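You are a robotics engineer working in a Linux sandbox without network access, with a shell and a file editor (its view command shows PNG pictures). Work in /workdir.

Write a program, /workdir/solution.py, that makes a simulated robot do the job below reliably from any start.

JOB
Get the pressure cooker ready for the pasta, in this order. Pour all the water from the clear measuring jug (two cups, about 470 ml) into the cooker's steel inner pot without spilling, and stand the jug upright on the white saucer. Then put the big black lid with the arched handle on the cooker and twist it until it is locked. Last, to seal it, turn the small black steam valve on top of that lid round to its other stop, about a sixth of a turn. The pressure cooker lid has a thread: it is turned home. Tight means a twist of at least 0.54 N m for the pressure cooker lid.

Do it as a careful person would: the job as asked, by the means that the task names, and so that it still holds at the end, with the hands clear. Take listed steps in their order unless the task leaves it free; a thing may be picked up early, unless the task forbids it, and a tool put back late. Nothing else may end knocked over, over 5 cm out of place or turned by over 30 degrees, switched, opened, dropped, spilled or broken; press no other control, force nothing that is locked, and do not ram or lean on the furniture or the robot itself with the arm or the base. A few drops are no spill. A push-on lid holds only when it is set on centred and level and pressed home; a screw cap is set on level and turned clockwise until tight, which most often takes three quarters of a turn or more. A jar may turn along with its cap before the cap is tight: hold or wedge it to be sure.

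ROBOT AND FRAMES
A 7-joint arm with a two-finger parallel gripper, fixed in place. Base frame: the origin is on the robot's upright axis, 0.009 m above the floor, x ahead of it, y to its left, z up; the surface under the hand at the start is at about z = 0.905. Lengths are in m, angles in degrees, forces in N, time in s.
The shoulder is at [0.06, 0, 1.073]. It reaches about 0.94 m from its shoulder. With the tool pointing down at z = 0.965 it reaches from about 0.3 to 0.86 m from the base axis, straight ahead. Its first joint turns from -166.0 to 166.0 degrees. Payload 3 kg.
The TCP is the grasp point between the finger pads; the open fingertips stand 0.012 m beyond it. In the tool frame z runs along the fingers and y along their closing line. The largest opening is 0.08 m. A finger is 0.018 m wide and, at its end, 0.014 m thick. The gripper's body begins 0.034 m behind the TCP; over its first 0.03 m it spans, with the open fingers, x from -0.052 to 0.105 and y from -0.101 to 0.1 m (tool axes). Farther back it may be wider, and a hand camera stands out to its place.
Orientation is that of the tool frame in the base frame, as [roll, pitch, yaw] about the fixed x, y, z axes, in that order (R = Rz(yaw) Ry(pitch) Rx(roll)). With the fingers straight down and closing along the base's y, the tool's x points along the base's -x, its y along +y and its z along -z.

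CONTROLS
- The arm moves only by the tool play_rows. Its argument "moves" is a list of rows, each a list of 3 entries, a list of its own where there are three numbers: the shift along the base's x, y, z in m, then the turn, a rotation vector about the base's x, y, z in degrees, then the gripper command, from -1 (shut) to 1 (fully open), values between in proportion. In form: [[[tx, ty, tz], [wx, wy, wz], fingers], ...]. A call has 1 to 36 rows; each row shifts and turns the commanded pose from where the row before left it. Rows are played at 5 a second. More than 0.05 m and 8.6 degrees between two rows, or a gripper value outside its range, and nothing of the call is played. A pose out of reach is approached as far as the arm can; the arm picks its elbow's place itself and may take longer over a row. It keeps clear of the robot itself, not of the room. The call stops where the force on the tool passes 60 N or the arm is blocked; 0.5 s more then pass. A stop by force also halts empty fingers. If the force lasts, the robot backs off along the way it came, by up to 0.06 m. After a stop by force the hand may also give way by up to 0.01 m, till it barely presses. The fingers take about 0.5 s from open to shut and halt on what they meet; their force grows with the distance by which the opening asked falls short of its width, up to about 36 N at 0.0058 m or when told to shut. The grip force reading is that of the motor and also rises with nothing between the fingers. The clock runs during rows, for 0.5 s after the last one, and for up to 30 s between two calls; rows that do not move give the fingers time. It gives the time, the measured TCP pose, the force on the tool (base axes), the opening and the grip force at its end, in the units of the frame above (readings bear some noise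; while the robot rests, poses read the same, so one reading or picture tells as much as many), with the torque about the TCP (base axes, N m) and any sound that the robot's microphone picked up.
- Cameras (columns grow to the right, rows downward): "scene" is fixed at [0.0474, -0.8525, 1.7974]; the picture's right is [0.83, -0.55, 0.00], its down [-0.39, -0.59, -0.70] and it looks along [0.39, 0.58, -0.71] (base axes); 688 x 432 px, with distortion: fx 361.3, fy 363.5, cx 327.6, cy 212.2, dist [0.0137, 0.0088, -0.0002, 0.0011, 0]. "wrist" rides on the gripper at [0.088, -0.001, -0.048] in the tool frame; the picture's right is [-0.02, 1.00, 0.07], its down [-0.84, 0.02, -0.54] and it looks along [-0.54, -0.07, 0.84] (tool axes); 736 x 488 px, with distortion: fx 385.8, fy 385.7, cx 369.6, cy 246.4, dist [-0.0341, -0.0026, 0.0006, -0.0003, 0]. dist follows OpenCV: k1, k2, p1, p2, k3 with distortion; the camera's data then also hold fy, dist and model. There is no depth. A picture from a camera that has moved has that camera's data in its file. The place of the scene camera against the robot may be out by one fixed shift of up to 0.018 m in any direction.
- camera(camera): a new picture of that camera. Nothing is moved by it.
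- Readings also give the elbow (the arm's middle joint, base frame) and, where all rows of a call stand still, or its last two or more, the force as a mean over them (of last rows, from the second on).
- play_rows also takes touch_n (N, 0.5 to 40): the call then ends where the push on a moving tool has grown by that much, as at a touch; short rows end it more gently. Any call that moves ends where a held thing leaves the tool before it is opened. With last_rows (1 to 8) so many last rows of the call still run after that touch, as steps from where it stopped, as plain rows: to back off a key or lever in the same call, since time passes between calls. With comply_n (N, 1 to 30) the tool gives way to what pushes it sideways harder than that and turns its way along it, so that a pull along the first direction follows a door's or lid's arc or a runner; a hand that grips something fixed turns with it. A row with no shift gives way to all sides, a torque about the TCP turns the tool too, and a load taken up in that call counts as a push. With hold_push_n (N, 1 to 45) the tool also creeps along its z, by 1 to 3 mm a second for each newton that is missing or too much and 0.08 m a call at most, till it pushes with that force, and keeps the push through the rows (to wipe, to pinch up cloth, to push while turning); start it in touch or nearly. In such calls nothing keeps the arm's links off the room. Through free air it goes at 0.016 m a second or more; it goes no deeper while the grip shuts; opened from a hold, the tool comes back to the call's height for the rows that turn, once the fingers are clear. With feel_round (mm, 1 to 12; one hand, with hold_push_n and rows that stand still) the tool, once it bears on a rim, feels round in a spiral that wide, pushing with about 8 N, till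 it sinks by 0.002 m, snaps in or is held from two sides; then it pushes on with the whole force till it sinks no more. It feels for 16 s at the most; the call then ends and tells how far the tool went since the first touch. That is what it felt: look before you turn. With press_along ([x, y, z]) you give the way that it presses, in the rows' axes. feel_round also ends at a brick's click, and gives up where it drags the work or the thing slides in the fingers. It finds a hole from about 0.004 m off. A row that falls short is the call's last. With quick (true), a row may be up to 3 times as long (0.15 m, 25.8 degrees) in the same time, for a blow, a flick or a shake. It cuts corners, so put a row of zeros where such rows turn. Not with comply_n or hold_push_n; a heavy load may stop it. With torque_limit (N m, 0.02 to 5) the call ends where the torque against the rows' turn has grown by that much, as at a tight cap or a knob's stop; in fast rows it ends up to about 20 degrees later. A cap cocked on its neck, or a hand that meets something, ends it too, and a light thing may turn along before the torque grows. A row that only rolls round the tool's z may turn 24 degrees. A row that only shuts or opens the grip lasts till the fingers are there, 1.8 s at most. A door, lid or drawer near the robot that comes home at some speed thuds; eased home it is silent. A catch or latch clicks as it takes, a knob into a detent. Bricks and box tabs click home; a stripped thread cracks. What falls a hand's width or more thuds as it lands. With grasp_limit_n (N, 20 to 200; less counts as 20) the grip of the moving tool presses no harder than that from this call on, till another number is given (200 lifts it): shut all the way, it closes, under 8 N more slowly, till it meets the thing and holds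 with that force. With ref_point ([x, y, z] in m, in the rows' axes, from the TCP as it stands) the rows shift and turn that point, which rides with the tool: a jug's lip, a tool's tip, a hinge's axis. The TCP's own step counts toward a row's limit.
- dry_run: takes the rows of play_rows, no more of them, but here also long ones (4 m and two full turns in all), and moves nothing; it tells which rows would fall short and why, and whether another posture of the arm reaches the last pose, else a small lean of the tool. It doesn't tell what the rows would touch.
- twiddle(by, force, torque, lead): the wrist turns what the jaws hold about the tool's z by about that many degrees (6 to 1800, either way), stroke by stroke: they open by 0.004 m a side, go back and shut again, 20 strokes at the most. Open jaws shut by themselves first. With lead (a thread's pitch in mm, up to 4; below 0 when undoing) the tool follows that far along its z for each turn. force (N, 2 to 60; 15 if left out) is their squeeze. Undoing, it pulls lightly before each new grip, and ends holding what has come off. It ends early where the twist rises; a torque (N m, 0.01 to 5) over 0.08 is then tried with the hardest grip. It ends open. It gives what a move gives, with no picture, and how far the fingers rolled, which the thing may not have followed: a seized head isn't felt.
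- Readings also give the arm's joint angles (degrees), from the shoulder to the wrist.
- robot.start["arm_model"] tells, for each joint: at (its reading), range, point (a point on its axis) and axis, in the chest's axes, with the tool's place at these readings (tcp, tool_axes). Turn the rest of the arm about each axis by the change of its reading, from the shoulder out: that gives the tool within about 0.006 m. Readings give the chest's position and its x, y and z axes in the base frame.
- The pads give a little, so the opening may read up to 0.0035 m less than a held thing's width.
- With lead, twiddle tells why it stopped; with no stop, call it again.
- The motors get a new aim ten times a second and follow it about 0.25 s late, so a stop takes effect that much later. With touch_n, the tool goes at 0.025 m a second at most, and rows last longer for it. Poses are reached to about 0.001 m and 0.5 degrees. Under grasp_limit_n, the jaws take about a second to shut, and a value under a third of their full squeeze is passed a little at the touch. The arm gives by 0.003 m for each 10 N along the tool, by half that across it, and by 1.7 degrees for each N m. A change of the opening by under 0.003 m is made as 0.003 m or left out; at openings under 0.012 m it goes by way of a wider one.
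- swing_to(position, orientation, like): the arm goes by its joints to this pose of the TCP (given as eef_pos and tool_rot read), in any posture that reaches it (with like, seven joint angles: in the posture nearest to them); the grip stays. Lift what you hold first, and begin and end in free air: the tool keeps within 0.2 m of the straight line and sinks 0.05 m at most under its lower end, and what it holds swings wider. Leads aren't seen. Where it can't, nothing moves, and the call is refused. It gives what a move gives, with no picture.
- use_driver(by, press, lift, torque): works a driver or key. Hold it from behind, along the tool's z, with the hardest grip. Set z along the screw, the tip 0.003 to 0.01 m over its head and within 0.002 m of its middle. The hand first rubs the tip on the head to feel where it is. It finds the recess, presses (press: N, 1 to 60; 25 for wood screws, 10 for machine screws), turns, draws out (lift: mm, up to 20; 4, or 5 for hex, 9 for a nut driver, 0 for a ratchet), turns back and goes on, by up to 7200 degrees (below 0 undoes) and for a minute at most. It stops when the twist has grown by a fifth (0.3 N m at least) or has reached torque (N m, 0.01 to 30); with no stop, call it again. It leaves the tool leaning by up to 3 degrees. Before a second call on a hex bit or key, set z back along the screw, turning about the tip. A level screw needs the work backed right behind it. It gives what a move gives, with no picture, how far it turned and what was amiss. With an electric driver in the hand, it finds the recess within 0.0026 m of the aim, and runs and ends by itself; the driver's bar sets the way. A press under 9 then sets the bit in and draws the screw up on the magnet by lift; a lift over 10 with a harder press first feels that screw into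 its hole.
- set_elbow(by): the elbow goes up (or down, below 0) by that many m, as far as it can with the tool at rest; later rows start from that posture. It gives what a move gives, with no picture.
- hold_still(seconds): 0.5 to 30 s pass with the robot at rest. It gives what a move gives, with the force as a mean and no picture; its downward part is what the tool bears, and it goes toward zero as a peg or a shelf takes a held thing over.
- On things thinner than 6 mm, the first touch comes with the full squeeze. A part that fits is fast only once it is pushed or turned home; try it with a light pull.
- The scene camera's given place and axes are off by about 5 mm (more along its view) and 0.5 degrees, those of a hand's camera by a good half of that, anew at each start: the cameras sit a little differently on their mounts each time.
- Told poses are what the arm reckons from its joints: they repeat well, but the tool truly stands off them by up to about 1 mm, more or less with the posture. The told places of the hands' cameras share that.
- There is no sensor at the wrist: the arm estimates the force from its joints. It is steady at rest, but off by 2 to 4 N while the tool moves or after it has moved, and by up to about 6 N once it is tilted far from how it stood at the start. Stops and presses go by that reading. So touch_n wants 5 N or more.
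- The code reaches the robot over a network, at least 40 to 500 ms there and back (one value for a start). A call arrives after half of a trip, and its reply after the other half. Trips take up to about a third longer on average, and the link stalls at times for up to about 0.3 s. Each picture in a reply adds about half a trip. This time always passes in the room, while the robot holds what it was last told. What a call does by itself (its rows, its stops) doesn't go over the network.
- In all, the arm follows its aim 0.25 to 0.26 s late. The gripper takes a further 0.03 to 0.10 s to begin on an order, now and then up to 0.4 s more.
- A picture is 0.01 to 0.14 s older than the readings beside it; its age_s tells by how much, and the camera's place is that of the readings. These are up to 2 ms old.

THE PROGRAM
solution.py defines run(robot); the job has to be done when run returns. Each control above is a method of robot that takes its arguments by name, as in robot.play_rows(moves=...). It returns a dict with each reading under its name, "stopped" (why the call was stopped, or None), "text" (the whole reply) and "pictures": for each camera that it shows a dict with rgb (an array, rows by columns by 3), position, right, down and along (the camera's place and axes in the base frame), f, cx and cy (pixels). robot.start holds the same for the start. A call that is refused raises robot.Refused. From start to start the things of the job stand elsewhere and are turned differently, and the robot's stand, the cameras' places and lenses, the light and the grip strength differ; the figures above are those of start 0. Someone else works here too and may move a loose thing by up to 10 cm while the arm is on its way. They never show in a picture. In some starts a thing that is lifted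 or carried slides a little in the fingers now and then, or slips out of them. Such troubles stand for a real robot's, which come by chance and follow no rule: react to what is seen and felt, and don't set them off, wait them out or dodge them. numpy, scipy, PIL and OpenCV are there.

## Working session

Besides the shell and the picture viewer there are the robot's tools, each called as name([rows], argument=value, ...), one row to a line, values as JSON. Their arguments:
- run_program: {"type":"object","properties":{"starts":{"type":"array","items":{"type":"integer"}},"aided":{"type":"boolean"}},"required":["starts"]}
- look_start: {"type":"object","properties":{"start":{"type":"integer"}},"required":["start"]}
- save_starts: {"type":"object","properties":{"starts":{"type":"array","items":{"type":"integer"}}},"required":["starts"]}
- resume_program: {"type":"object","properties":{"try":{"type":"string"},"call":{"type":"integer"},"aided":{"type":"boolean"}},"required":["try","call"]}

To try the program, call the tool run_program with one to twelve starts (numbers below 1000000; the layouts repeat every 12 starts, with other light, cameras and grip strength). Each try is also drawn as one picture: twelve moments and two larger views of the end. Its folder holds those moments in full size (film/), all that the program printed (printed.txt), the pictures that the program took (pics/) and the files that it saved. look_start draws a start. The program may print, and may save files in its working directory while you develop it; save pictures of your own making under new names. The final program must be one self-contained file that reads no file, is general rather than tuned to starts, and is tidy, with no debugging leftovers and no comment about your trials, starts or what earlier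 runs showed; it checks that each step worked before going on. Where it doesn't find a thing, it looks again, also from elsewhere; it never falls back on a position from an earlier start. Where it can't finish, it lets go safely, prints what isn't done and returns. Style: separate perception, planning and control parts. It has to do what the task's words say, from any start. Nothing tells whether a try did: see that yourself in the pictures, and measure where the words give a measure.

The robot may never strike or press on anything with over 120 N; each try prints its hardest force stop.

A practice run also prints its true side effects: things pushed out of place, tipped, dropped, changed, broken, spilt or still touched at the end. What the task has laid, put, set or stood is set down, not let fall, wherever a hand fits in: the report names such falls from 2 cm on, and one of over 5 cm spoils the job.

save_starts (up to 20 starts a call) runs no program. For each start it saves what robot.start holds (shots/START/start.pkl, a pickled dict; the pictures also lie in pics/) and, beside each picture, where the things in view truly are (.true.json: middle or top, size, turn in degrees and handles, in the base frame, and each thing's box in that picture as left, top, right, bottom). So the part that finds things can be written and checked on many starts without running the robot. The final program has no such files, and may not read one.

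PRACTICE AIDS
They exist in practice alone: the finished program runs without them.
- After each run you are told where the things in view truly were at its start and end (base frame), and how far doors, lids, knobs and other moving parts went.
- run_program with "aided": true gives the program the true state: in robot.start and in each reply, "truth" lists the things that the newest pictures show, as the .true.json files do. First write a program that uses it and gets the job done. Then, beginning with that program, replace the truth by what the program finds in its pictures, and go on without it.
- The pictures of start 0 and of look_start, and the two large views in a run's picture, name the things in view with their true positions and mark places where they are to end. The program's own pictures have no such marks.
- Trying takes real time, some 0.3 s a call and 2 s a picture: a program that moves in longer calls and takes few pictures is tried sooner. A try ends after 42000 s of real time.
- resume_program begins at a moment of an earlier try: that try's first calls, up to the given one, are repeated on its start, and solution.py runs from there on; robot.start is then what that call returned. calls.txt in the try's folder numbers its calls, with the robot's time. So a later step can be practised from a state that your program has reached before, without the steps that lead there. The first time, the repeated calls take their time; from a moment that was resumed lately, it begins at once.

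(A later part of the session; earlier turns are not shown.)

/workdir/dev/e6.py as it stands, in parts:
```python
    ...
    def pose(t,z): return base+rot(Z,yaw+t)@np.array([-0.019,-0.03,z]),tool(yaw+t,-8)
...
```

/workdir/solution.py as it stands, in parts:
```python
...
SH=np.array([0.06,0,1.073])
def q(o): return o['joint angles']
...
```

resume_program(try="010_start7", call=36, aided=true)

```text
start 7: the program ran to its end; ended at 163 s after 23 calls; force stops 0; side effects: none; picture: runs/011_start7/film.png
truly, at the start (base frame, m): measuring jug middle [0.451, -0.15, 0.99], turned -5.0 degrees; inner pot middle [0.518, 0.167, 1.073], turned -46.0 degrees; saucer middle [0.366, -0.332, 0.927], turned -176.0 degrees; pressure cooker middle [0.515, 0.164, 1.033], turned -46.0 degrees; steam valve middle [0.881, -0.074, 0.988], turned to 0.0 degrees (shut 0.0, open 60.0); plus key middle [0.459, 0.057, 1.082], slid to -0.0 (shut 0.0, open 0.002); minus key middle [0.405, 0.114, 1.082], slid to -0.0 (shut 0.0, open 0.002); warm key middle [0.454, 0.06, 1.048], slid to -0.0 (shut 0.0, open 0.002); saute key middle [0.428, 0.081, 1.048], slid to -0.0 (shut 0.0, open 0.002); pressure key middle [0.408, 0.108, 1.048], slid to -0.0 (shut 0.0, open 0.002); start key middle [0.442, 0.068, 1.022], slid to -0.0 (shut 0.0, open 0.002); stop key middle [0.415, 0.096, 1.022], slid to -0.0 (shut 0.0, open 0.002)
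truly, at the end (base frame, m): measuring jug middle [0.451, -0.15, 0.99], turned -5.0 degrees; saucer middle [0.366, -0.332, 0.927], turned -176.0 degrees; pressure cooker middle [0.516, 0.165, 1.033], turned -47.0 degrees; red measuring cup middle [0.642, -0.144, 0.948], turned -153.0 degrees; open pasta box front flap middle [0.507, -0.367, 1.125], turned to 125.0 degrees (shut 0.0, open 185.0); plus key middle [0.46, 0.058, 1.082], slid to -0.0 (shut 0.0, open 0.002); warm key middle [0.454, 0.061, 1.048], slid to -0.0 (shut 0.0, open 0.002); open pasta box middle [0.539, -0.383, 1.01], turned -117.0 degrees; open pasta box back flap middle [0.568, -0.398, 1.125], turned to 115.0 degrees (shut 0.0, open 185.0); start key middle [0.442, 0.069, 1.022], slid to -0.0 (shut 0.0, open 0.002); saute key middle [0.428, 0.083, 1.048], slid to -0.0 (shut 0.0, open 0.002); stop key middle [0.416, 0.098, 1.022], slid to -0.0 (shut 0.0, open 0.002); water bottle cap middle [0.76, -0.381, 1.118], turned -125.0 degrees; pressure cooker lid middle [0.519, 0.168, 1.193], turned -122.0 degrees; blue water bottle middle [0.76, -0.381, 1.016], turned -125.0 degrees; tumbler lid middle [0.903, -0.328, 1.094], turned -81.0 degrees
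truly, parts that move: steam valve turns from 0 (shut) to 60 (open) degrees: 0 at the start, 0 to 0 on the way, 0 at the end; plus key slides from 0 (shut) to 2 (open) mm: -0 at the start, -0 to -0 on the way, -0 at the end; minus key slides from 0 (shut) to 2 (open) mm: -0 at the start, -0 to -0 on the way, -0 at the end; warm key slides from 0 (shut) to 2 (open) mm: -0 at the start, -0 to -0 on the way, -0 at the end; saute key slides from 0 (shut) to 2 (open) mm: -0 at the start, -0 to -0 on the way, -0 at the end; pressure key slides from 0 (shut) to 2 (open) mm: -0 at the start, -0 to -0 on the way, -0 at the end; start key slides from 0 (shut) to 2 (open) mm: -0 at the start, -0 to -0 on the way, -0 at the end; stop key slides from 0 (shut) to 2 (open) mm: -0 at the start, -0 to -0 on the way, -0 at the end
```

```bash
cd /workdir && dev/last 1 190
```

```text
== /workdir/runs/011_start7
0 [0.5192, 0.1669, 1.236] 169.3 F [-10.8, -1.9, -2.6] M [-0.09, -0.11, 0.26] w 0.0322 ([0.519, 0.167, 1.193], -101.0, 0) 
1 [0.5192, 0.1667, 1.2358] 157.9 F [-8.6, -2.8, -0.9] M [0.1, 0.18, 0.63] w 0.0322 ([0.519, 0.167, 1.193], -112.0, 0) 
2 [0.5195, 0.1672, 1.2357] 147.7 F [-1.4, 1.4, -4.1] M [0.0, -0.1, 0.13] w 0.0322 ([0.519, 0.168, 1.193], -122.0, 0) {'stopped in row 12': 'the torque grew by the amount asked; the commanded
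open [0.5195, 0.1672, 1.2357] 147.7 F [-1.0, 0.6, 1.4] M [-0.14, 0.1, 0.19] w 0.0642 ([0.519, 0.168, 1.193], -122.0, 0) 
(-20, np.float64(0.1111)) [0.5233, -0.1562, 1.0281] 175.0 F [0.3, 0.5, 3.4] M [-0.09, 0.26, 0.27] w 0.0362 ([0.451, -0.15, 0.99], -5.0, 'tilt', 0, 0.917) {'stopped in row 32': "the force on 
(-10, np.float64(0.1076)) [0.5238, -0.1565, 1.0246] 175.1 F [-0.3, 0.4, 1.9] M [-0.16, 0.15, 0.09] w 0.0362 ([0.451, -0.15, 0.99], -5.0, 'tilt', 0, 0.917) {'stopped in row 34': "the force on
(0, np.float64(0.1048)) [0.524, -0.1562, 1.0218] 175.0 F [-0.7, 0.4, 1.4] M [-0.17, 0.12, 0.14] w 0.0362 ([0.451, -0.15, 0.99], -5.0, 'tilt', 0, 0.917) {'stopped in row 36': "the force on th
(10, np.float64(0.0995)) [0.5249, -0.1563, 1.0165] 175.0 F [0.1, -1.0, 1.1] M [-0.04, 0.3, 0.11] w 0.0362 ([0.451, -0.15, 0.99], -5.0, 'tilt', 0, 0.917) {'stopped in row 36': "the force on t
(20, np.float64(0.0946)) [0.5245, -0.1565, 1.0116] 175.1 F [-0.8, 1.3, 0.1] M [-0.42, 0.15, 0.16] w 0.0362 ([0.451, -0.15, 0.99], -5.0, 'tilt', 0, 0.917) {'stopped in row 5': "the force on t
```

```bash
cd /workdir && cat > dev/aided.py <<'E'
import pickle
import numpy as np, cv2
from scipy.spatial.transform import Rotation as Rot
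np.set_printoptions(precision=4,suppress=True,linewidth=200)
Z=np.array([0,0,1.]); SH=np.array([0.06,0,1.073])
def hd(d): return np.array([np.cos(np.radians(d)),np.sin(np.radians(d)),0])
def az(v): return np.degrees(np.arctan2(v[1],v[0]))
def wrap(a,lo=-180): return (a-lo)%360+lo
def Rz(a): return Rot.from_euler('z',a,degrees=True).as_matrix()
def Ry(a): return Rot.from_euler('y',a,degrees=True).as_matrix()
def rv(Ra,Rb): return np.degrees(Rot.from_matrix(Rb@Ra.T).as_rotvec())
def atz(p,z): return np.array([p[0],p[1],z])
class Pose:
    def __init__(s,p,h,l=0): s.p=np.array(p,float); s.h=h; s.l=l
    @property
    def R(s): return Rz(s.h-180)@Ry(s.l)@np.diag([-1.,1,-1])
    def up(s,d): return Pose(s.p+Z*d,s.h,s.l)
    def at(s,z): return Pose(atz(s.p,z),s.h,s.l)
def mix(a,b,f): return Pose(a.p+f*(b.p-a.p),a.h+f*(b.h-a.h),a.l+f*(b.l-a.l))
def arc(a,b):
    out=[]
    for f in np.linspace(0,1,9)[1:]:
        m=mix(a,b,f); r=(1-f)*np.hypot(*(a.p-SH)[:2])+f*np.hypot(*(b.p-SH)[:2]); m.p=atz(SH+hd(az(m.p-SH))*r,m.p[2]); out.append(m)
    return out
def truth(o): return {x['name']:x for x in o['truth']}
class Arm:
    def __init__(s,robot):
        s.r=robot; s.h=180; s.take(robot.start); s.g=1.; s.k=0; s.T=truth(robot.start)
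        c=robot.start['pictures']['wrist']; s.cp=s.R.T@(c['position']-s.p); s.ca=s.R.T@c['along']
        pickle.dump(dict(robot.start),open('start.pkl','wb'))
    def take(s,o):
        s.o=o; s.p=np.array(o['eef_pos']); s.R=Rot.from_euler('xyz',o['tool_rot'],degrees=True).as_matrix()
        s.h=wrap(az(s.R[:,1])+90,s.h-180); s.pose=Pose(s.p,s.h,np.degrees(np.arctan2(s.R[:,2]@hd(s.h),-s.R[2,2])))
        if hasattr(s,'T'): s.T.update(truth(o))
        x={k[:20]:str(v)[:90] for k,v in o.items() if k.startswith(('stopped in','out of','heard'))}
        if x: print('  !',o['time'],x)
        return o
    def go(s,poses,step=0.04,turn=8,ease=True,**kw):
        P=[s.pose]+(poses if isinstance(poses,list) else [poses])
        cost=np.array([max(np.linalg.norm(b.p-a.p)/step,np.hypot(b.h-a.h,b.l-a.l)/turn,1e-6) for a,b in zip(P,P[1:])])
        S=np.r_[0,np.cumsum(cost)]; n=int(np.ceil(S[-1]))
        w=np.ones(n) if not ease else np.r_[1/3,2/3,np.ones(max(n-2,0)),2/3,1/3]
        Q=[]
        for x in np.cumsum(w)/w.sum()*S[-1]:
            i=min(np.searchsorted(S,x,'right')-1,len(cost)-1); Q.append(mix(P[i],P[i+1],(x-S[i])/cost[i]))
        F=[(s.p,s.R)]+[(q.p,q.R) for q in Q]
        rows=[[list(b[0]-a[0]),list(rv(a[1],b[1])),s.g] for a,b in zip(F,F[1:])]
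        for i in range(0,len(rows),20):
            s.h=Q[min(i+10,len(Q)-1)].h
            o=s.take(s.r.play_rows(moves=rows[i:i+20],**kw))
            if o['stopped'] or 'out of reach' in o['text']: return False
        return True
    def grip(s,g): s.g=g; return s.take(s.r.play_rows(moves=[[[0,0,0],[0,0,0],g]]*2))
    def pic(s,cam,name):
        o=dict(s.r.camera(camera=cam)); s.T.update(truth(o)); o['reading']={k:v for k,v in s.o.items() if k not in('pictures','truth')}; o['T']=dict(s.T)
        pickle.dump(o,open(f'{s.k:02d}_{name}.pkl','wb')); s.k+=1
    def view(s,t,h,el,d):
        P=Pose(t,h+180,el-np.degrees(np.arctan2(s.ca[2],-s.ca[0]))); P.p=t-P.R@(s.cp+s.ca*d); return P
    def look(s,t,h,el,d,name): s.go(arc(s.pose,s.view(t,az(t-SH)+h,el,d))); s.pic('wrist',name)
    def rel(s,tag,n):
        t=s.T[n]; print(tag,s.o['time'],'in hand',(s.R.T@(t['centre']-s.p)*1000).round(),'tilt',t['tilt'],'lean',round(s.pose.l),'F',s.o['force'],'M',round(float(s.R[:,1]@s.o['moment']),2),s.o['grip_width'],s.o['grip_force'],np.round(s.o['joint angles']))
J='measuring jug';L='pressure cooker lid'
def jugpose(A):
    t=A.T[J]; return atz(np.array(t['centre'])-0.021*hd(t['yaw']),t['foot_top_z'][0]),t['yaw']
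def potpos(A): return atz(A.T['inner pot']['centre'],A.T['inner pot']['foot_top_z'][1])
def run(robot):
    try: job(robot)
    finally: print(' '*4000)
def job(robot):
    A=Arm(robot); sc=robot.start['pictures']['scene']
    mid=sc['position']+sc['along']*(0.98-sc['position'][2])/sc['along'][2]; a0=az(mid-SH)
    for k,d in enumerate((-30,10)): A.look(atz(SH+hd(a0+d)*0.52,0.91),0,66,0.6,f'survey{k}'); k or A.pic('scene','scene')
    zt=A.T['saucer']['foot_top_z'][0]; pot=potpos(A)
    print('mid',a0,'pot',az(pot-SH))
    for k,v in enumerate([(-60,52,0.28),(0,75,0.22),(65,48,0.33)]): A.look(pot,*v,f'pot{k}')
    lean=0
    for att in range(5):
        c,yaw=jugpose(A)
        if att==0:
            for k,v in enumerate([(55,55,0.33),(0,80,0.33),(-55,55,0.33)]): A.look(c+Z*0.07,*v,f'jug{k}')
        g=c+hd(yaw)*0.094+Z*0.113; arm=az(g-SH); G=Pose(g,arm+wrap(yaw+180-arm,45),-4 if np.hypot(*(g-SH)[:2])<0.27 else 4)
        A.g=0
        A.go(arc(A.pose,G.at(zt+0.29))+[G.up(0.05)]); A.pic('wrist','jugpre')
        if np.linalg.norm(jugpose(A)[0]-c)>0.003: print('JUG MOVED',c,yaw,jugpose(A)); A.go(G.at(zt+0.29)); continue
        A.go(G,touch_n=10)
        if np.linalg.norm(jugpose(A)[0]-c)>0.003: print('JUG MOVED late',c,yaw,jugpose(A)); A.go(G.at(zt+0.29)); continue
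        A.grip(-1); A.pic('wrist','jugshut'); A.rel('shut',J)
        g0=Rz(yaw).T@(A.p-c)
        def hand(anchor,at,h,t): return Pose(at+Rz(h-180)@Ry(-t)@(g0-anchor),h,G.l-t)
        toe=np.array([-0.052,0,0]); t0=c+Rz(yaw)@toe; carry=20
        ok=A.go([hand(toe,t0+Z*0.001,G.h,t) for t in np.linspace(0,carry,6)]+[hand(toe,t0+Z*0.04,G.h,carry)],0.008,3)
        A.rel('lifted',J)
        if ok: A.pic('wrist','juglift'); ok=A.go(hand(toe,t0+Z*0.26,G.h,carry),0.02); A.rel('high',J)
        if ok: break
        A.grip(0); print('SLIP',A.T[J]); A.go([A.pose.up(0.06),Pose(atz(A.p,zt+0.29),A.h,0)]); A.pic('scene','afterslip')
    lip=np.array([-0.06,0,0.145])
    head=az(pot-SH)+280; u=hd(head)
    ang=np.radians(np.arange(0,360,10)); body=np.array([[(0.052+0.008*f)*np.cos(a),(0.052+0.008*f)*np.sin(a),0.145*f] for a in ang for f in np.linspace(0,1,30)])
    def pour(t):
        at=pot-u*np.interp(t,[55,95],[0.05,0.03]); P=at+(body-lip)@(Rz(head-180)@Ry(-t)).T
        near=np.linalg.norm((P-pot)[:,:2],axis=1)<0.14
        return hand(lip,at+Z*(pot[2]+0.03-P[near,2].min()),head,t)
    W=pour(carry); W.p+=u*0.22+Z*0.02
    A.go(arc(A.pose,W),0.025,6); A.pic('wrist','potheld'); A.pic('scene','potheld_s'); A.rel('wait',J)
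    A.go(pour(carry),0.02); A.pic('scene','over_s'); A.pic('wrist','over'); A.rel('over',J)
    if np.linalg.norm(potpos(A)-pot)>0.003: print('POT MOVED',pot,potpos(A)); pot=potpos(A); A.go(pour(carry),0.02)
    A.go([pour(t) for t in np.linspace(carry,40,5)],0.01,3); A.rel('40',J)
    A.go([pour(t) for t in np.linspace(40,105,20)],0.01,1.2); A.take(robot.hold_still(seconds=2)); A.pic('wrist','poured'); A.rel('poured',J)
    A.go([pour(t) for t in np.linspace(105,0,20)],0.03,6)
    sau=atz(A.T['saucer']['centre'],zt); hs=az(sau-SH)+340
    W=hand(np.zeros(3),sau+Z*0.26+hd(hs)*0.1,hs,0)
    A.go(arc(A.pose,W),0.03,7); A.pic('wrist','sauheld'); A.pic('scene','sauheld_s'); A.rel('sau',J)
    for k in range(3):
        s2=atz(A.T['saucer']['centre'],zt)
        if np.linalg.norm(s2-sau)>0.003: print('SAUCER MOVED',k,sau,s2)
        elif k: break
        sau=s2; t=A.T[J]; sag=t['tilt']*np.sign(hd(A.h)@(np.array(t['centre'])-t['handles'][0])*0+ (t['handles'][0][2]-t['centre'][2]-0.0025))
        G.l=A.pose.l+sag; Rj=Rz(A.h-180)@Ry(-sag); g0=Rj.T@(A.p-t['centre'])+[0.021,0,0.0725]
        S=hand(np.zeros(3),sau+Z*0.045,hs,0)
        A.go([S.at(A.p[2]),S],0.03); A.pic('wrist','saulow'); A.rel('low',J)
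    A.go(S.up(-0.05),0.002,ease=False,touch_n=6); A.grip(0)
    A.go(A.pose.up(0.17)); A.pic('wrist','placed'); A.pic('scene','placed_s')
    print('placed',jugpose(A)[0]-atz(A.T['saucer']['centre'],zt),A.T[J]['tilt'])
    A.g=1; A.look(sau+Z*0.05,100,70,0.33,'placed2')
    A.look(pot,0,70,0.26,'potfull')
    for att in range(5):
        v=np.array(A.T['steam valve']['pivot']); a=az(v-SH)+4
        if att==0:
            A.go(arc(A.pose,Pose(atz(SH+hd(a-6)*0.64,zt+0.30),205+a,-5))); A.pic('wrist','lid0')
        A.go(arc(A.pose,Pose(atz(SH+hd(a)*0.68,zt+0.27),165+a,-5))); A.pic('wrist','lid1')
        t=A.T[L]; c=atz(t['centre'],zt); G=Pose(c+Z*0.092,wrap(t['yaw']-90,a+90),-22); A.g=0.6
        A.go(Pose(G.p-G.R[:,2]*0.06,G.h,G.l)); A.pic('wrist','lidpre')
        if np.linalg.norm(atz(A.T[L]['centre'],zt)-c)>0.003: print('LID MOVED',t,A.T[L]); continue
        A.go(G,touch_n=10); A.grip(-1); A.pic('wrist','lidshut'); A.rel('shut',L)
        ok=A.go([Pose(G.p+Z*z-hd(a)*b,G.h,G.l) for z,b in ((0.05,0.01),(0.1,0.05),(0.27,0.11))],0.015); A.rel('lift',L)
        if ok: break
        A.grip(0.6); print('SLIP',A.T[L])
    A.pic('scene','lidhigh_s'); pot=potpos(A)
    S=Pose(pot+Z*0.11,az(pot-SH)+135,G.l)
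    A.go([S.up(0.02),S],0.02); A.pic('wrist','lidover'); A.pic('scene','lidover_s'); A.rel('over',L)
    S.p+=atz(potpos(A)-A.T[L]['centre'],0); A.go(S)
    A.go(S.up(-0.05),0.002,ease=False,touch_n=14); A.rel('set',L); A.grip(0.6); print(A.T[L]['centre']-potpos(A),A.T[L]['tilt'])
    A.go([A.pose.up(0.03),Pose(A.p+Z*0.11,A.h,0)]); A.pic('wrist','lidon')
    A.go(Pose(A.T[L]['centre']+Z*0.08,A.h,0)); A.go(Pose(A.T[L]['centre']+Z*0.038,A.h,0),touch_n=10); A.grip(-1); h0=A.h
    A.take(robot.play_rows(moves=[[[0,0,0],[0,0,-1.5],-1]]*36,torque_limit=1.0)); print('twist',A.h-h0,A.o['moment'])
    A.grip(0.6); A.go(A.pose.up(0.08)); A.g=-1
    base=np.array(A.T['steam valve']['pivot'])-Z*0.06; yaw=wrap(A.T[L]['yaw'],A.h-90)
    def vp(t,z): return Pose(base+Rz(yaw+t)@np.array([-0.019,-0.03,z]),yaw+t,-8)
    A.go(vp(0,0.16)); A.pic('wrist','valve0'); A.go(vp(0,0.11)); A.go(vp(0,0.078),touch_n=6)
    A.go([vp(t,0.078) for t in range(5,91,5)],0.002,2,ease=False,touch_n=9); print('valve',A.h-yaw,A.T['steam valve']['now'],A.o['force']); t=A.h-yaw
    A.go([vp(t-15,0.078),vp(t-15,0.16),vp(0,0.16)]); A.pic('wrist','valve1')
E
cp dev/aided.py solution.py
```

```text
(no output)
```

run_program(starts=[14,20], aided=true)

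```text
start 14: the program ran to its end; ended at 194 s after 88 calls; force stops 0; side effects: none; picture: runs/012_start14/film.png
truly, at the start (base frame, m): measuring jug middle [0.465, -0.117, 0.984], turned 136.0 degrees; inner pot middle [0.546, 0.185, 1.067], turned -45.0 degrees; saucer middle [0.315, -0.339, 0.921], turned -179.0 degrees; pressure cooker middle [0.543, 0.182, 1.026], turned -45.0 degrees; steam valve middle [0.916, -0.045, 0.982], turned to 0.0 degrees (shut 0.0, open 60.0); minus key middle [0.434, 0.128, 1.076], slid to -0.0 (shut 0.0, open 0.002); plus key middle [0.491, 0.073, 1.076], slid to -0.0 (shut 0.0, open 0.002); pressure key middle [0.437, 0.122, 1.042], slid to -0.0 (shut 0.0, open 0.002); saute key middle [0.458, 0.096, 1.042], slid to -0.0 (shut 0.0, open 0.002); warm key middle [0.485, 0.076, 1.042], slid to -0.0 (shut 0.0, open 0.002); stop key middle [0.445, 0.111, 1.016], slid to -0.0 (shut 0.0, open 0.002); start key middle [0.473, 0.083, 1.016], slid to -0.0 (shut 0.0, open 0.002)
truly, at the end (base frame, m): measuring jug middle [0.309, -0.319, 0.995], turned 107.0 degrees; saucer middle [0.315, -0.339, 0.921], turned -179.0 degrees; pressure cooker middle [0.543, 0.182, 1.026], turned -45.0 degrees; steam valve middle [0.516, 0.118, 1.203], turned to 60.0 degrees (shut 0.0, open 60.0); pressure cooker lid middle [0.546, 0.184, 1.187], turned -150.0 degrees; plus key middle [0.491, 0.073, 1.076], slid to -0.0 (shut 0.0, open 0.002); warm key middle [0.485, 0.076, 1.042], slid to -0.0 (shut 0.0, open 0.002); saute key middle [0.458, 0.096, 1.042], slid to -0.0 (shut 0.0, open 0.002); pressure key middle [0.437, 0.122, 1.042], slid to -0.0 (shut 0.0, open 0.002); start key middle [0.473, 0.083,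 1.016], slid to -0.0 (shut 0.0, open 0.002); stop key middle [0.445, 0.111, 1.016], slid to -0.0 (shut 0.0, open 0.002); kettle lid middle [0.584, 0.539, 1.126], turned to -0.0 degrees (shut 0.0, open 82.0)
truly, parts that move: steam valve turns from 0 (shut) to 60 (open) degrees: 0 at the start, 0 to 60 on the way, 60 at the end; minus key slides from 0 (shut) to 2 (open) mm: -0 at the start, -0 to -0 on the way, -0 at the end; plus key slides from 0 (shut) to 2 (open) mm: -0 at the start, -0 to -0 on the way, -0 at the end; pressure key slides from 0 (shut) to 2 (open) mm: -0 at the start, -0 to -0 on the way, -0 at the end; saute key slides from 0 (shut) to 2 (open) mm: -0 at the start, -0 to -0 on the way, -0 at the end; warm key slides from 0 (shut) to 2 (open) mm: -0 at the start, -0 to -0 on the way, -0 at the end; stop key slides from 0 (shut) to 2 (open) mm: -0 at the start, -0 to -0 on the way, -0 at the end; start key slides from 0 (shut) to 2 (open) mm: -0 at the start, -0 to -0 on the way, -0 at the end

start 20: the program ran to its end; ended at 163 s after 88 calls; force stops 0; side effects: none; picture: runs/012_start20/film.png
truly, at the start (base frame, m): measuring jug middle [0.251, -0.33, 0.994], turned -104.0 degrees; inner pot middle [0.554, -0.211, 1.077], turned -92.0 degrees; saucer middle [0.019, -0.397, 0.931], turned 43.0 degrees; pressure cooker middle [0.55, -0.211, 1.037], turned -92.0 degrees; steam valve middle [0.64, -0.638, 0.992], turned to 0.0 degrees (shut 0.0, open 60.0); minus key middle [0.437, -0.168, 1.086], slid to -0.0 (shut 0.0, open 0.002); pressure key middle [0.434, -0.175, 1.052], slid to -0.0 (shut 0.0, open 0.002); plus key middle [0.434, -0.247, 1.086], slid to -0.0 (shut 0.0, open 0.002); saute key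 middle [0.429, -0.208, 1.052], slid to -0.0 (shut 0.0, open 0.002); warm key middle [0.433, -0.241, 1.052], slid to -0.0 (shut 0.0, open 0.002); stop key middle [0.431, -0.188, 1.026], slid to -0.0 (shut 0.0, open 0.002); start key middle [0.43, -0.227, 1.026], slid to -0.0 (shut 0.0, open 0.002); kettle plug middle [0.776, 0.199, 1.18], turned -47.0 degrees
truly, at the end (base frame, m): measuring jug middle [0.028, -0.379, 1.006], turned 64.0 degrees; saucer middle [0.019, -0.398, 0.931], turned 42.0 degrees; pressure cooker middle [0.549, -0.212, 1.037], turned -92.0 degrees; steam valve middle [0.486, -0.239, 1.213], turned to 60.0 degrees (shut 0.0, open 60.0); pressure cooker lid middle [0.553, -0.212, 1.197], turned 166.0 degrees; plus key middle [0.434, -0.248, 1.086], slid to -0.0 (shut 0.0, open 0.002); minus key middle [0.436, -0.169, 1.086], slid to -0.0 (shut 0.0, open 0.002); warm key middle [0.432, -0.241, 1.052], slid to -0.0 (shut 0.0, open 0.002); saute key middle [0.429, -0.208, 1.052], slid to -0.0 (shut 0.0, open 0.002); pressure key middle [0.434, -0.175, 1.052], slid to -0.0 (shut 0.0, open 0.002); start key middle [0.43, -0.228, 1.026], slid to -0.0 (shut 0.0, open 0.002); stop key middle [0.431, -0.188, 1.026], slid to -0.0 (shut 0.0, open 0.002); kettle lid middle [0.839, 0.003, 1.136], turned to -0.0 degrees (shut 0.0, open 82.0)
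truly, parts that move: steam valve turns from 0 (shut) to 60 (open) degrees: 0 at the start, 0 to 60 on the way, 60 at the end; minus key slides from 0 (shut) to 2 (open) mm: -0 at the start, -0 to -0 on the way, -0 at the end; pressure key slides from 0 (shut) to 2 (open) mm: -0 at the start, -0 to -0 on the way, -0 at the end; plus key slides from 0 (shut) to 2 (open) mm: -0 at the start, -0 to -0 on the way, -0 at the end; saute key slides from 0 (shut) to 2 (open) mm: -0 at the start, -0 to -0 on the way, -0 at the end; warm key slides from 0 (shut) to 2 (open) mm: -0 at the start, -0 to -0 on the way, -0 at the end; stop key slides from 0 (shut) to 2 (open) mm: -0 at the start, -0 to -0 on the way, -0 at the end; start key slides from 0 (shut) to 2 (open) mm: -0 at the start, -0 to -0 on the way, -0 at the end
```

```bash
cd /workdir && dev/last 2 190; df -h . | tail -1; du -sh runs
```

```text
== /workdir/runs/012_start14
mid 13.066392082331381 pot 20.839749214080893
shut 41.4 in hand [70.  0. 45.] tilt 0 lean 4 F [0.6, -1.0, 2.4] M -0.18 0.011 68.2 [  18.  -36.  -28.  158.  -23.   54. -129.]
lifted 46.2 in hand [70.  0. 45.] tilt 20 lean -16 F [0.5, 0.2, -6.3] M -0.47 0.011 67.5 [  26.  -24.  -38.  131.   -6.   82. -143.]
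high 50.2 in hand [70.  0. 46.] tilt 20 lean -16 F [-0.6, -0.5, -7.2] M -0.39 0.011 67.6 [  27.  -19.  -35.   94.   -1.  114. -142.]
wait 53.9 in hand [70.  1. 46.] tilt 20 lean -16 F [-0.2, -0.7, -6.7] M -0.41 0.011 68.5 [  34.    2.  -23.   74.   17.  108. -105.]
over 58.7 in hand [69. -0. 46.] tilt 20 lean -16 F [0.3, -2.2, -6.0] M -0.57 0.011 67.9 [ 46.  -5.  -8.  87.  15.  96. -82.]
40 62.8 in hand [70.  0. 46.] tilt 40 lean -36 F [-2.4, -0.1, -5.5] M -0.06 0.011 67.6 [ 42.  -6. -13.  91.  34.  95. -88.]
poured 79.7 in hand [69.  0. 47.] tilt 105 lean -101 F [-2.5, 0.6, -4.1] M -0.03 0.011 68.5 [  31.    9.  -36.  103.   93.  129. -107.]
sau 92.8 in hand [70. -1. 46.] tilt 0 lean 4 F [2.4, -0.2, -0.8] M -0.33 0.011 67.9 [  16.  -41.  -44.  111.  -31.   97. -133.]
low 97.4 in hand [70.  0. 46.] tilt 0 lean 4 F [1.0, 0.0, 0.6] M -0.19 0.011 68.4 [   6.  -58.  -45.  154.  -42.   76. -119.]
  ! 103.0 {'stopped in row 20': 'the force on the tool changed by as much as was asked; the commanded pose now lies on the '}
placed [ 0.0001 -0.0001  0.011 ] 0
shut 131.0 in hand [15.  1. 36.] tilt 0 lean -22 F [-0.8, -1.1, 2.1] M -0.05 0.035 68.2 [ 12.  53. -16.  55.   4.  53.  27.]
lift 137.7 in hand [15.  1. 36.] tilt 0 lean -22 F [0.8, -0.3, -7.1] M 0.18 0.035 67.4 [ 17.  24. -19.  63.  -2.  74.  26.]
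over 142.7 in hand [15.  1. 36.] tilt 0 lean -22 F [1.6, 1.0, -5.7] M 0.07 0.035 68.1 [ 36. -16.  -8. 114. -21.  69.  57.]
  ! 150.4 {'stopped in row 20': 'the force on the tool changed by as much as was asked; the commanded pose now lies on the '}
set 150.4 in hand [15.  0. 36.] tilt 0 lean -22 F [-0.1, -3.1, -4.3] M 0.39 0.0349 67.6 [ 35. -17.  -8. 119. -21.  65.  58.]
[-0.001 -0.002  0.043] 0
  ! 168.6 {'stopped in row 27': 'the torque grew by the amount asked; the commanded pose is now the measured one'}
twist -36.10017451865838 [0.03, 0.58, 0.08]
  ! 190.0 {'heard': 'click', 'stopped in row 20': 'the force on the tool changed by as much as was asked; the commanded pose now lies on the '}
valve 76.35617469947886 60.0 [-1.0, 1.3, 1.2]
== /workdir/runs/012_start20
mid -31.86531551207673 pot -23.12856392970248
shut 29.6 in hand [70.  0. 45.] tilt 0 lean 4 F [1.3, 0.9, -0.1] M -0.35 0.011 50.3 [-58. -15.  -9. 140.   0.  58.  37.]
lifted 33.5 in hand [69. -0. 45.] tilt 19 lean -16 F [-0.7, 0.2, -8.0] M -0.48 0.011 50.6 [-62. -35.   3. 148. -11.  56.  51.]
high 36.8 in hand [70.  0. 45.] tilt 20 lean -16 F [-0.6, 2.1, -8.4] M -0.69 0.011 51.0 [-60. -32.   2. 114. -10.  86.  46.]
wait 44.9 in hand [69.  0. 45.] tilt 20 lean -16 F [0.2, 1.9, -5.3] M -0.31 0.011 51.0 [ -23.    8.  -10.   66.   17.  111. -104.]
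over 48.5 in hand [69.  1. 46.] tilt 21 lean -16 F [0.3, -0.5, -5.7] M -0.37 0.011 50.6 [-10.  -1.   2.  81.  16.  98. -82.]
40 51.3 in hand [69.  0. 46.] tilt 40 lean -36 F [0.7, 1.7, -6.7] M -0.03 0.011 51.0 [-14.  -2.  -3.  85.  36.  98. -89.]
poured 67.1 in hand [68.  1. 47.] tilt 105 lean -101 F [1.3, 0.4, -1.0] M 0.26 0.011 50.9 [ -30.   10.  -17.   99.   93.  126. -105.]
sau 78.9 in hand [69.  0. 46.] tilt 0 lean 4 F [0.2, 0.8, -2.6] M -0.21 0.011 51.2 [ -40.  -38.  -36.  113.  -24.   96. -137.]
low 82.9 in hand [69. -0. 47.] tilt 0 lean 4 F [-1.3, 1.6, -1.4] M -0.05 0.011 50.3 [ -74.  -48.  -14.  159.  -14.   66. -142.]
  ! 87.5 {'stopped in row 19': 'the force on the tool changed by as much as was asked; the commanded pose now lies on the '}
placed [-0.0002  0.0001  0.012 ] 0
shut 110.0 in hand [19.  0. 43.] tilt 0 lean -23 F [-0.5, 0.8, -3.5] M -0.2 0.0321 50.7 [-49.  56.  16.  48. -27.  60.  40.]
lift 115.7 in hand [19.  0. 43.] tilt 0 lean -22 F [-0.3, 0.9, -10.2] M -0.28 0.0319 50.4 [-54.  28.  21.  57. -22.  79.  35.]
over 120.0 in hand [20. -0. 44.] tilt 0 lean -22 F [0.5, -0.2, -7.6] M -0.1 0.0319 50.5 [-53. -16.  31. 110.  -8.  68.  48.]
  ! 125.0 {'stopped in row 14': 'the force on the tool changed by as much as was asked; the commanded pose now lies on the '}
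set 125.0 in hand [20. -0. 43.] tilt 0 lean -22 F [-1.6, 1.0, -5.8] M 0.05 0.0319 50.0 [-53. -16.  31. 113.  -9.  65.  49.]
[-0.001  0.     0.044] 0
  ! 140.8 {'stopped in row 28': 'the torque grew by the amount asked; the commanded pose is now the measured one'}
twist -37.39790558044177 [0.15, 0.05, 0.67]
  ! 159.7 {'heard': 'click', 'stopped in row 20': 'the force on the tool changed by as much as was asked; the commanded pose now lies on the '}
valve 78.14640467073781 60.0 [0.5, 0.9, -0.1]
/dev/vda        252G  1.7G   80G   3% /
248M	runs
```

```bash
cd /workdir && sed -i 's/G=Pose(c+Z\*0.092/G=Pose(c+Z*0.098/; s/+Z\*0.038,A.h,0)/+Z*0.043,A.h,0)/' dev/aided.py && cp dev/aided.py solution.py
```

```text
(no output)
```

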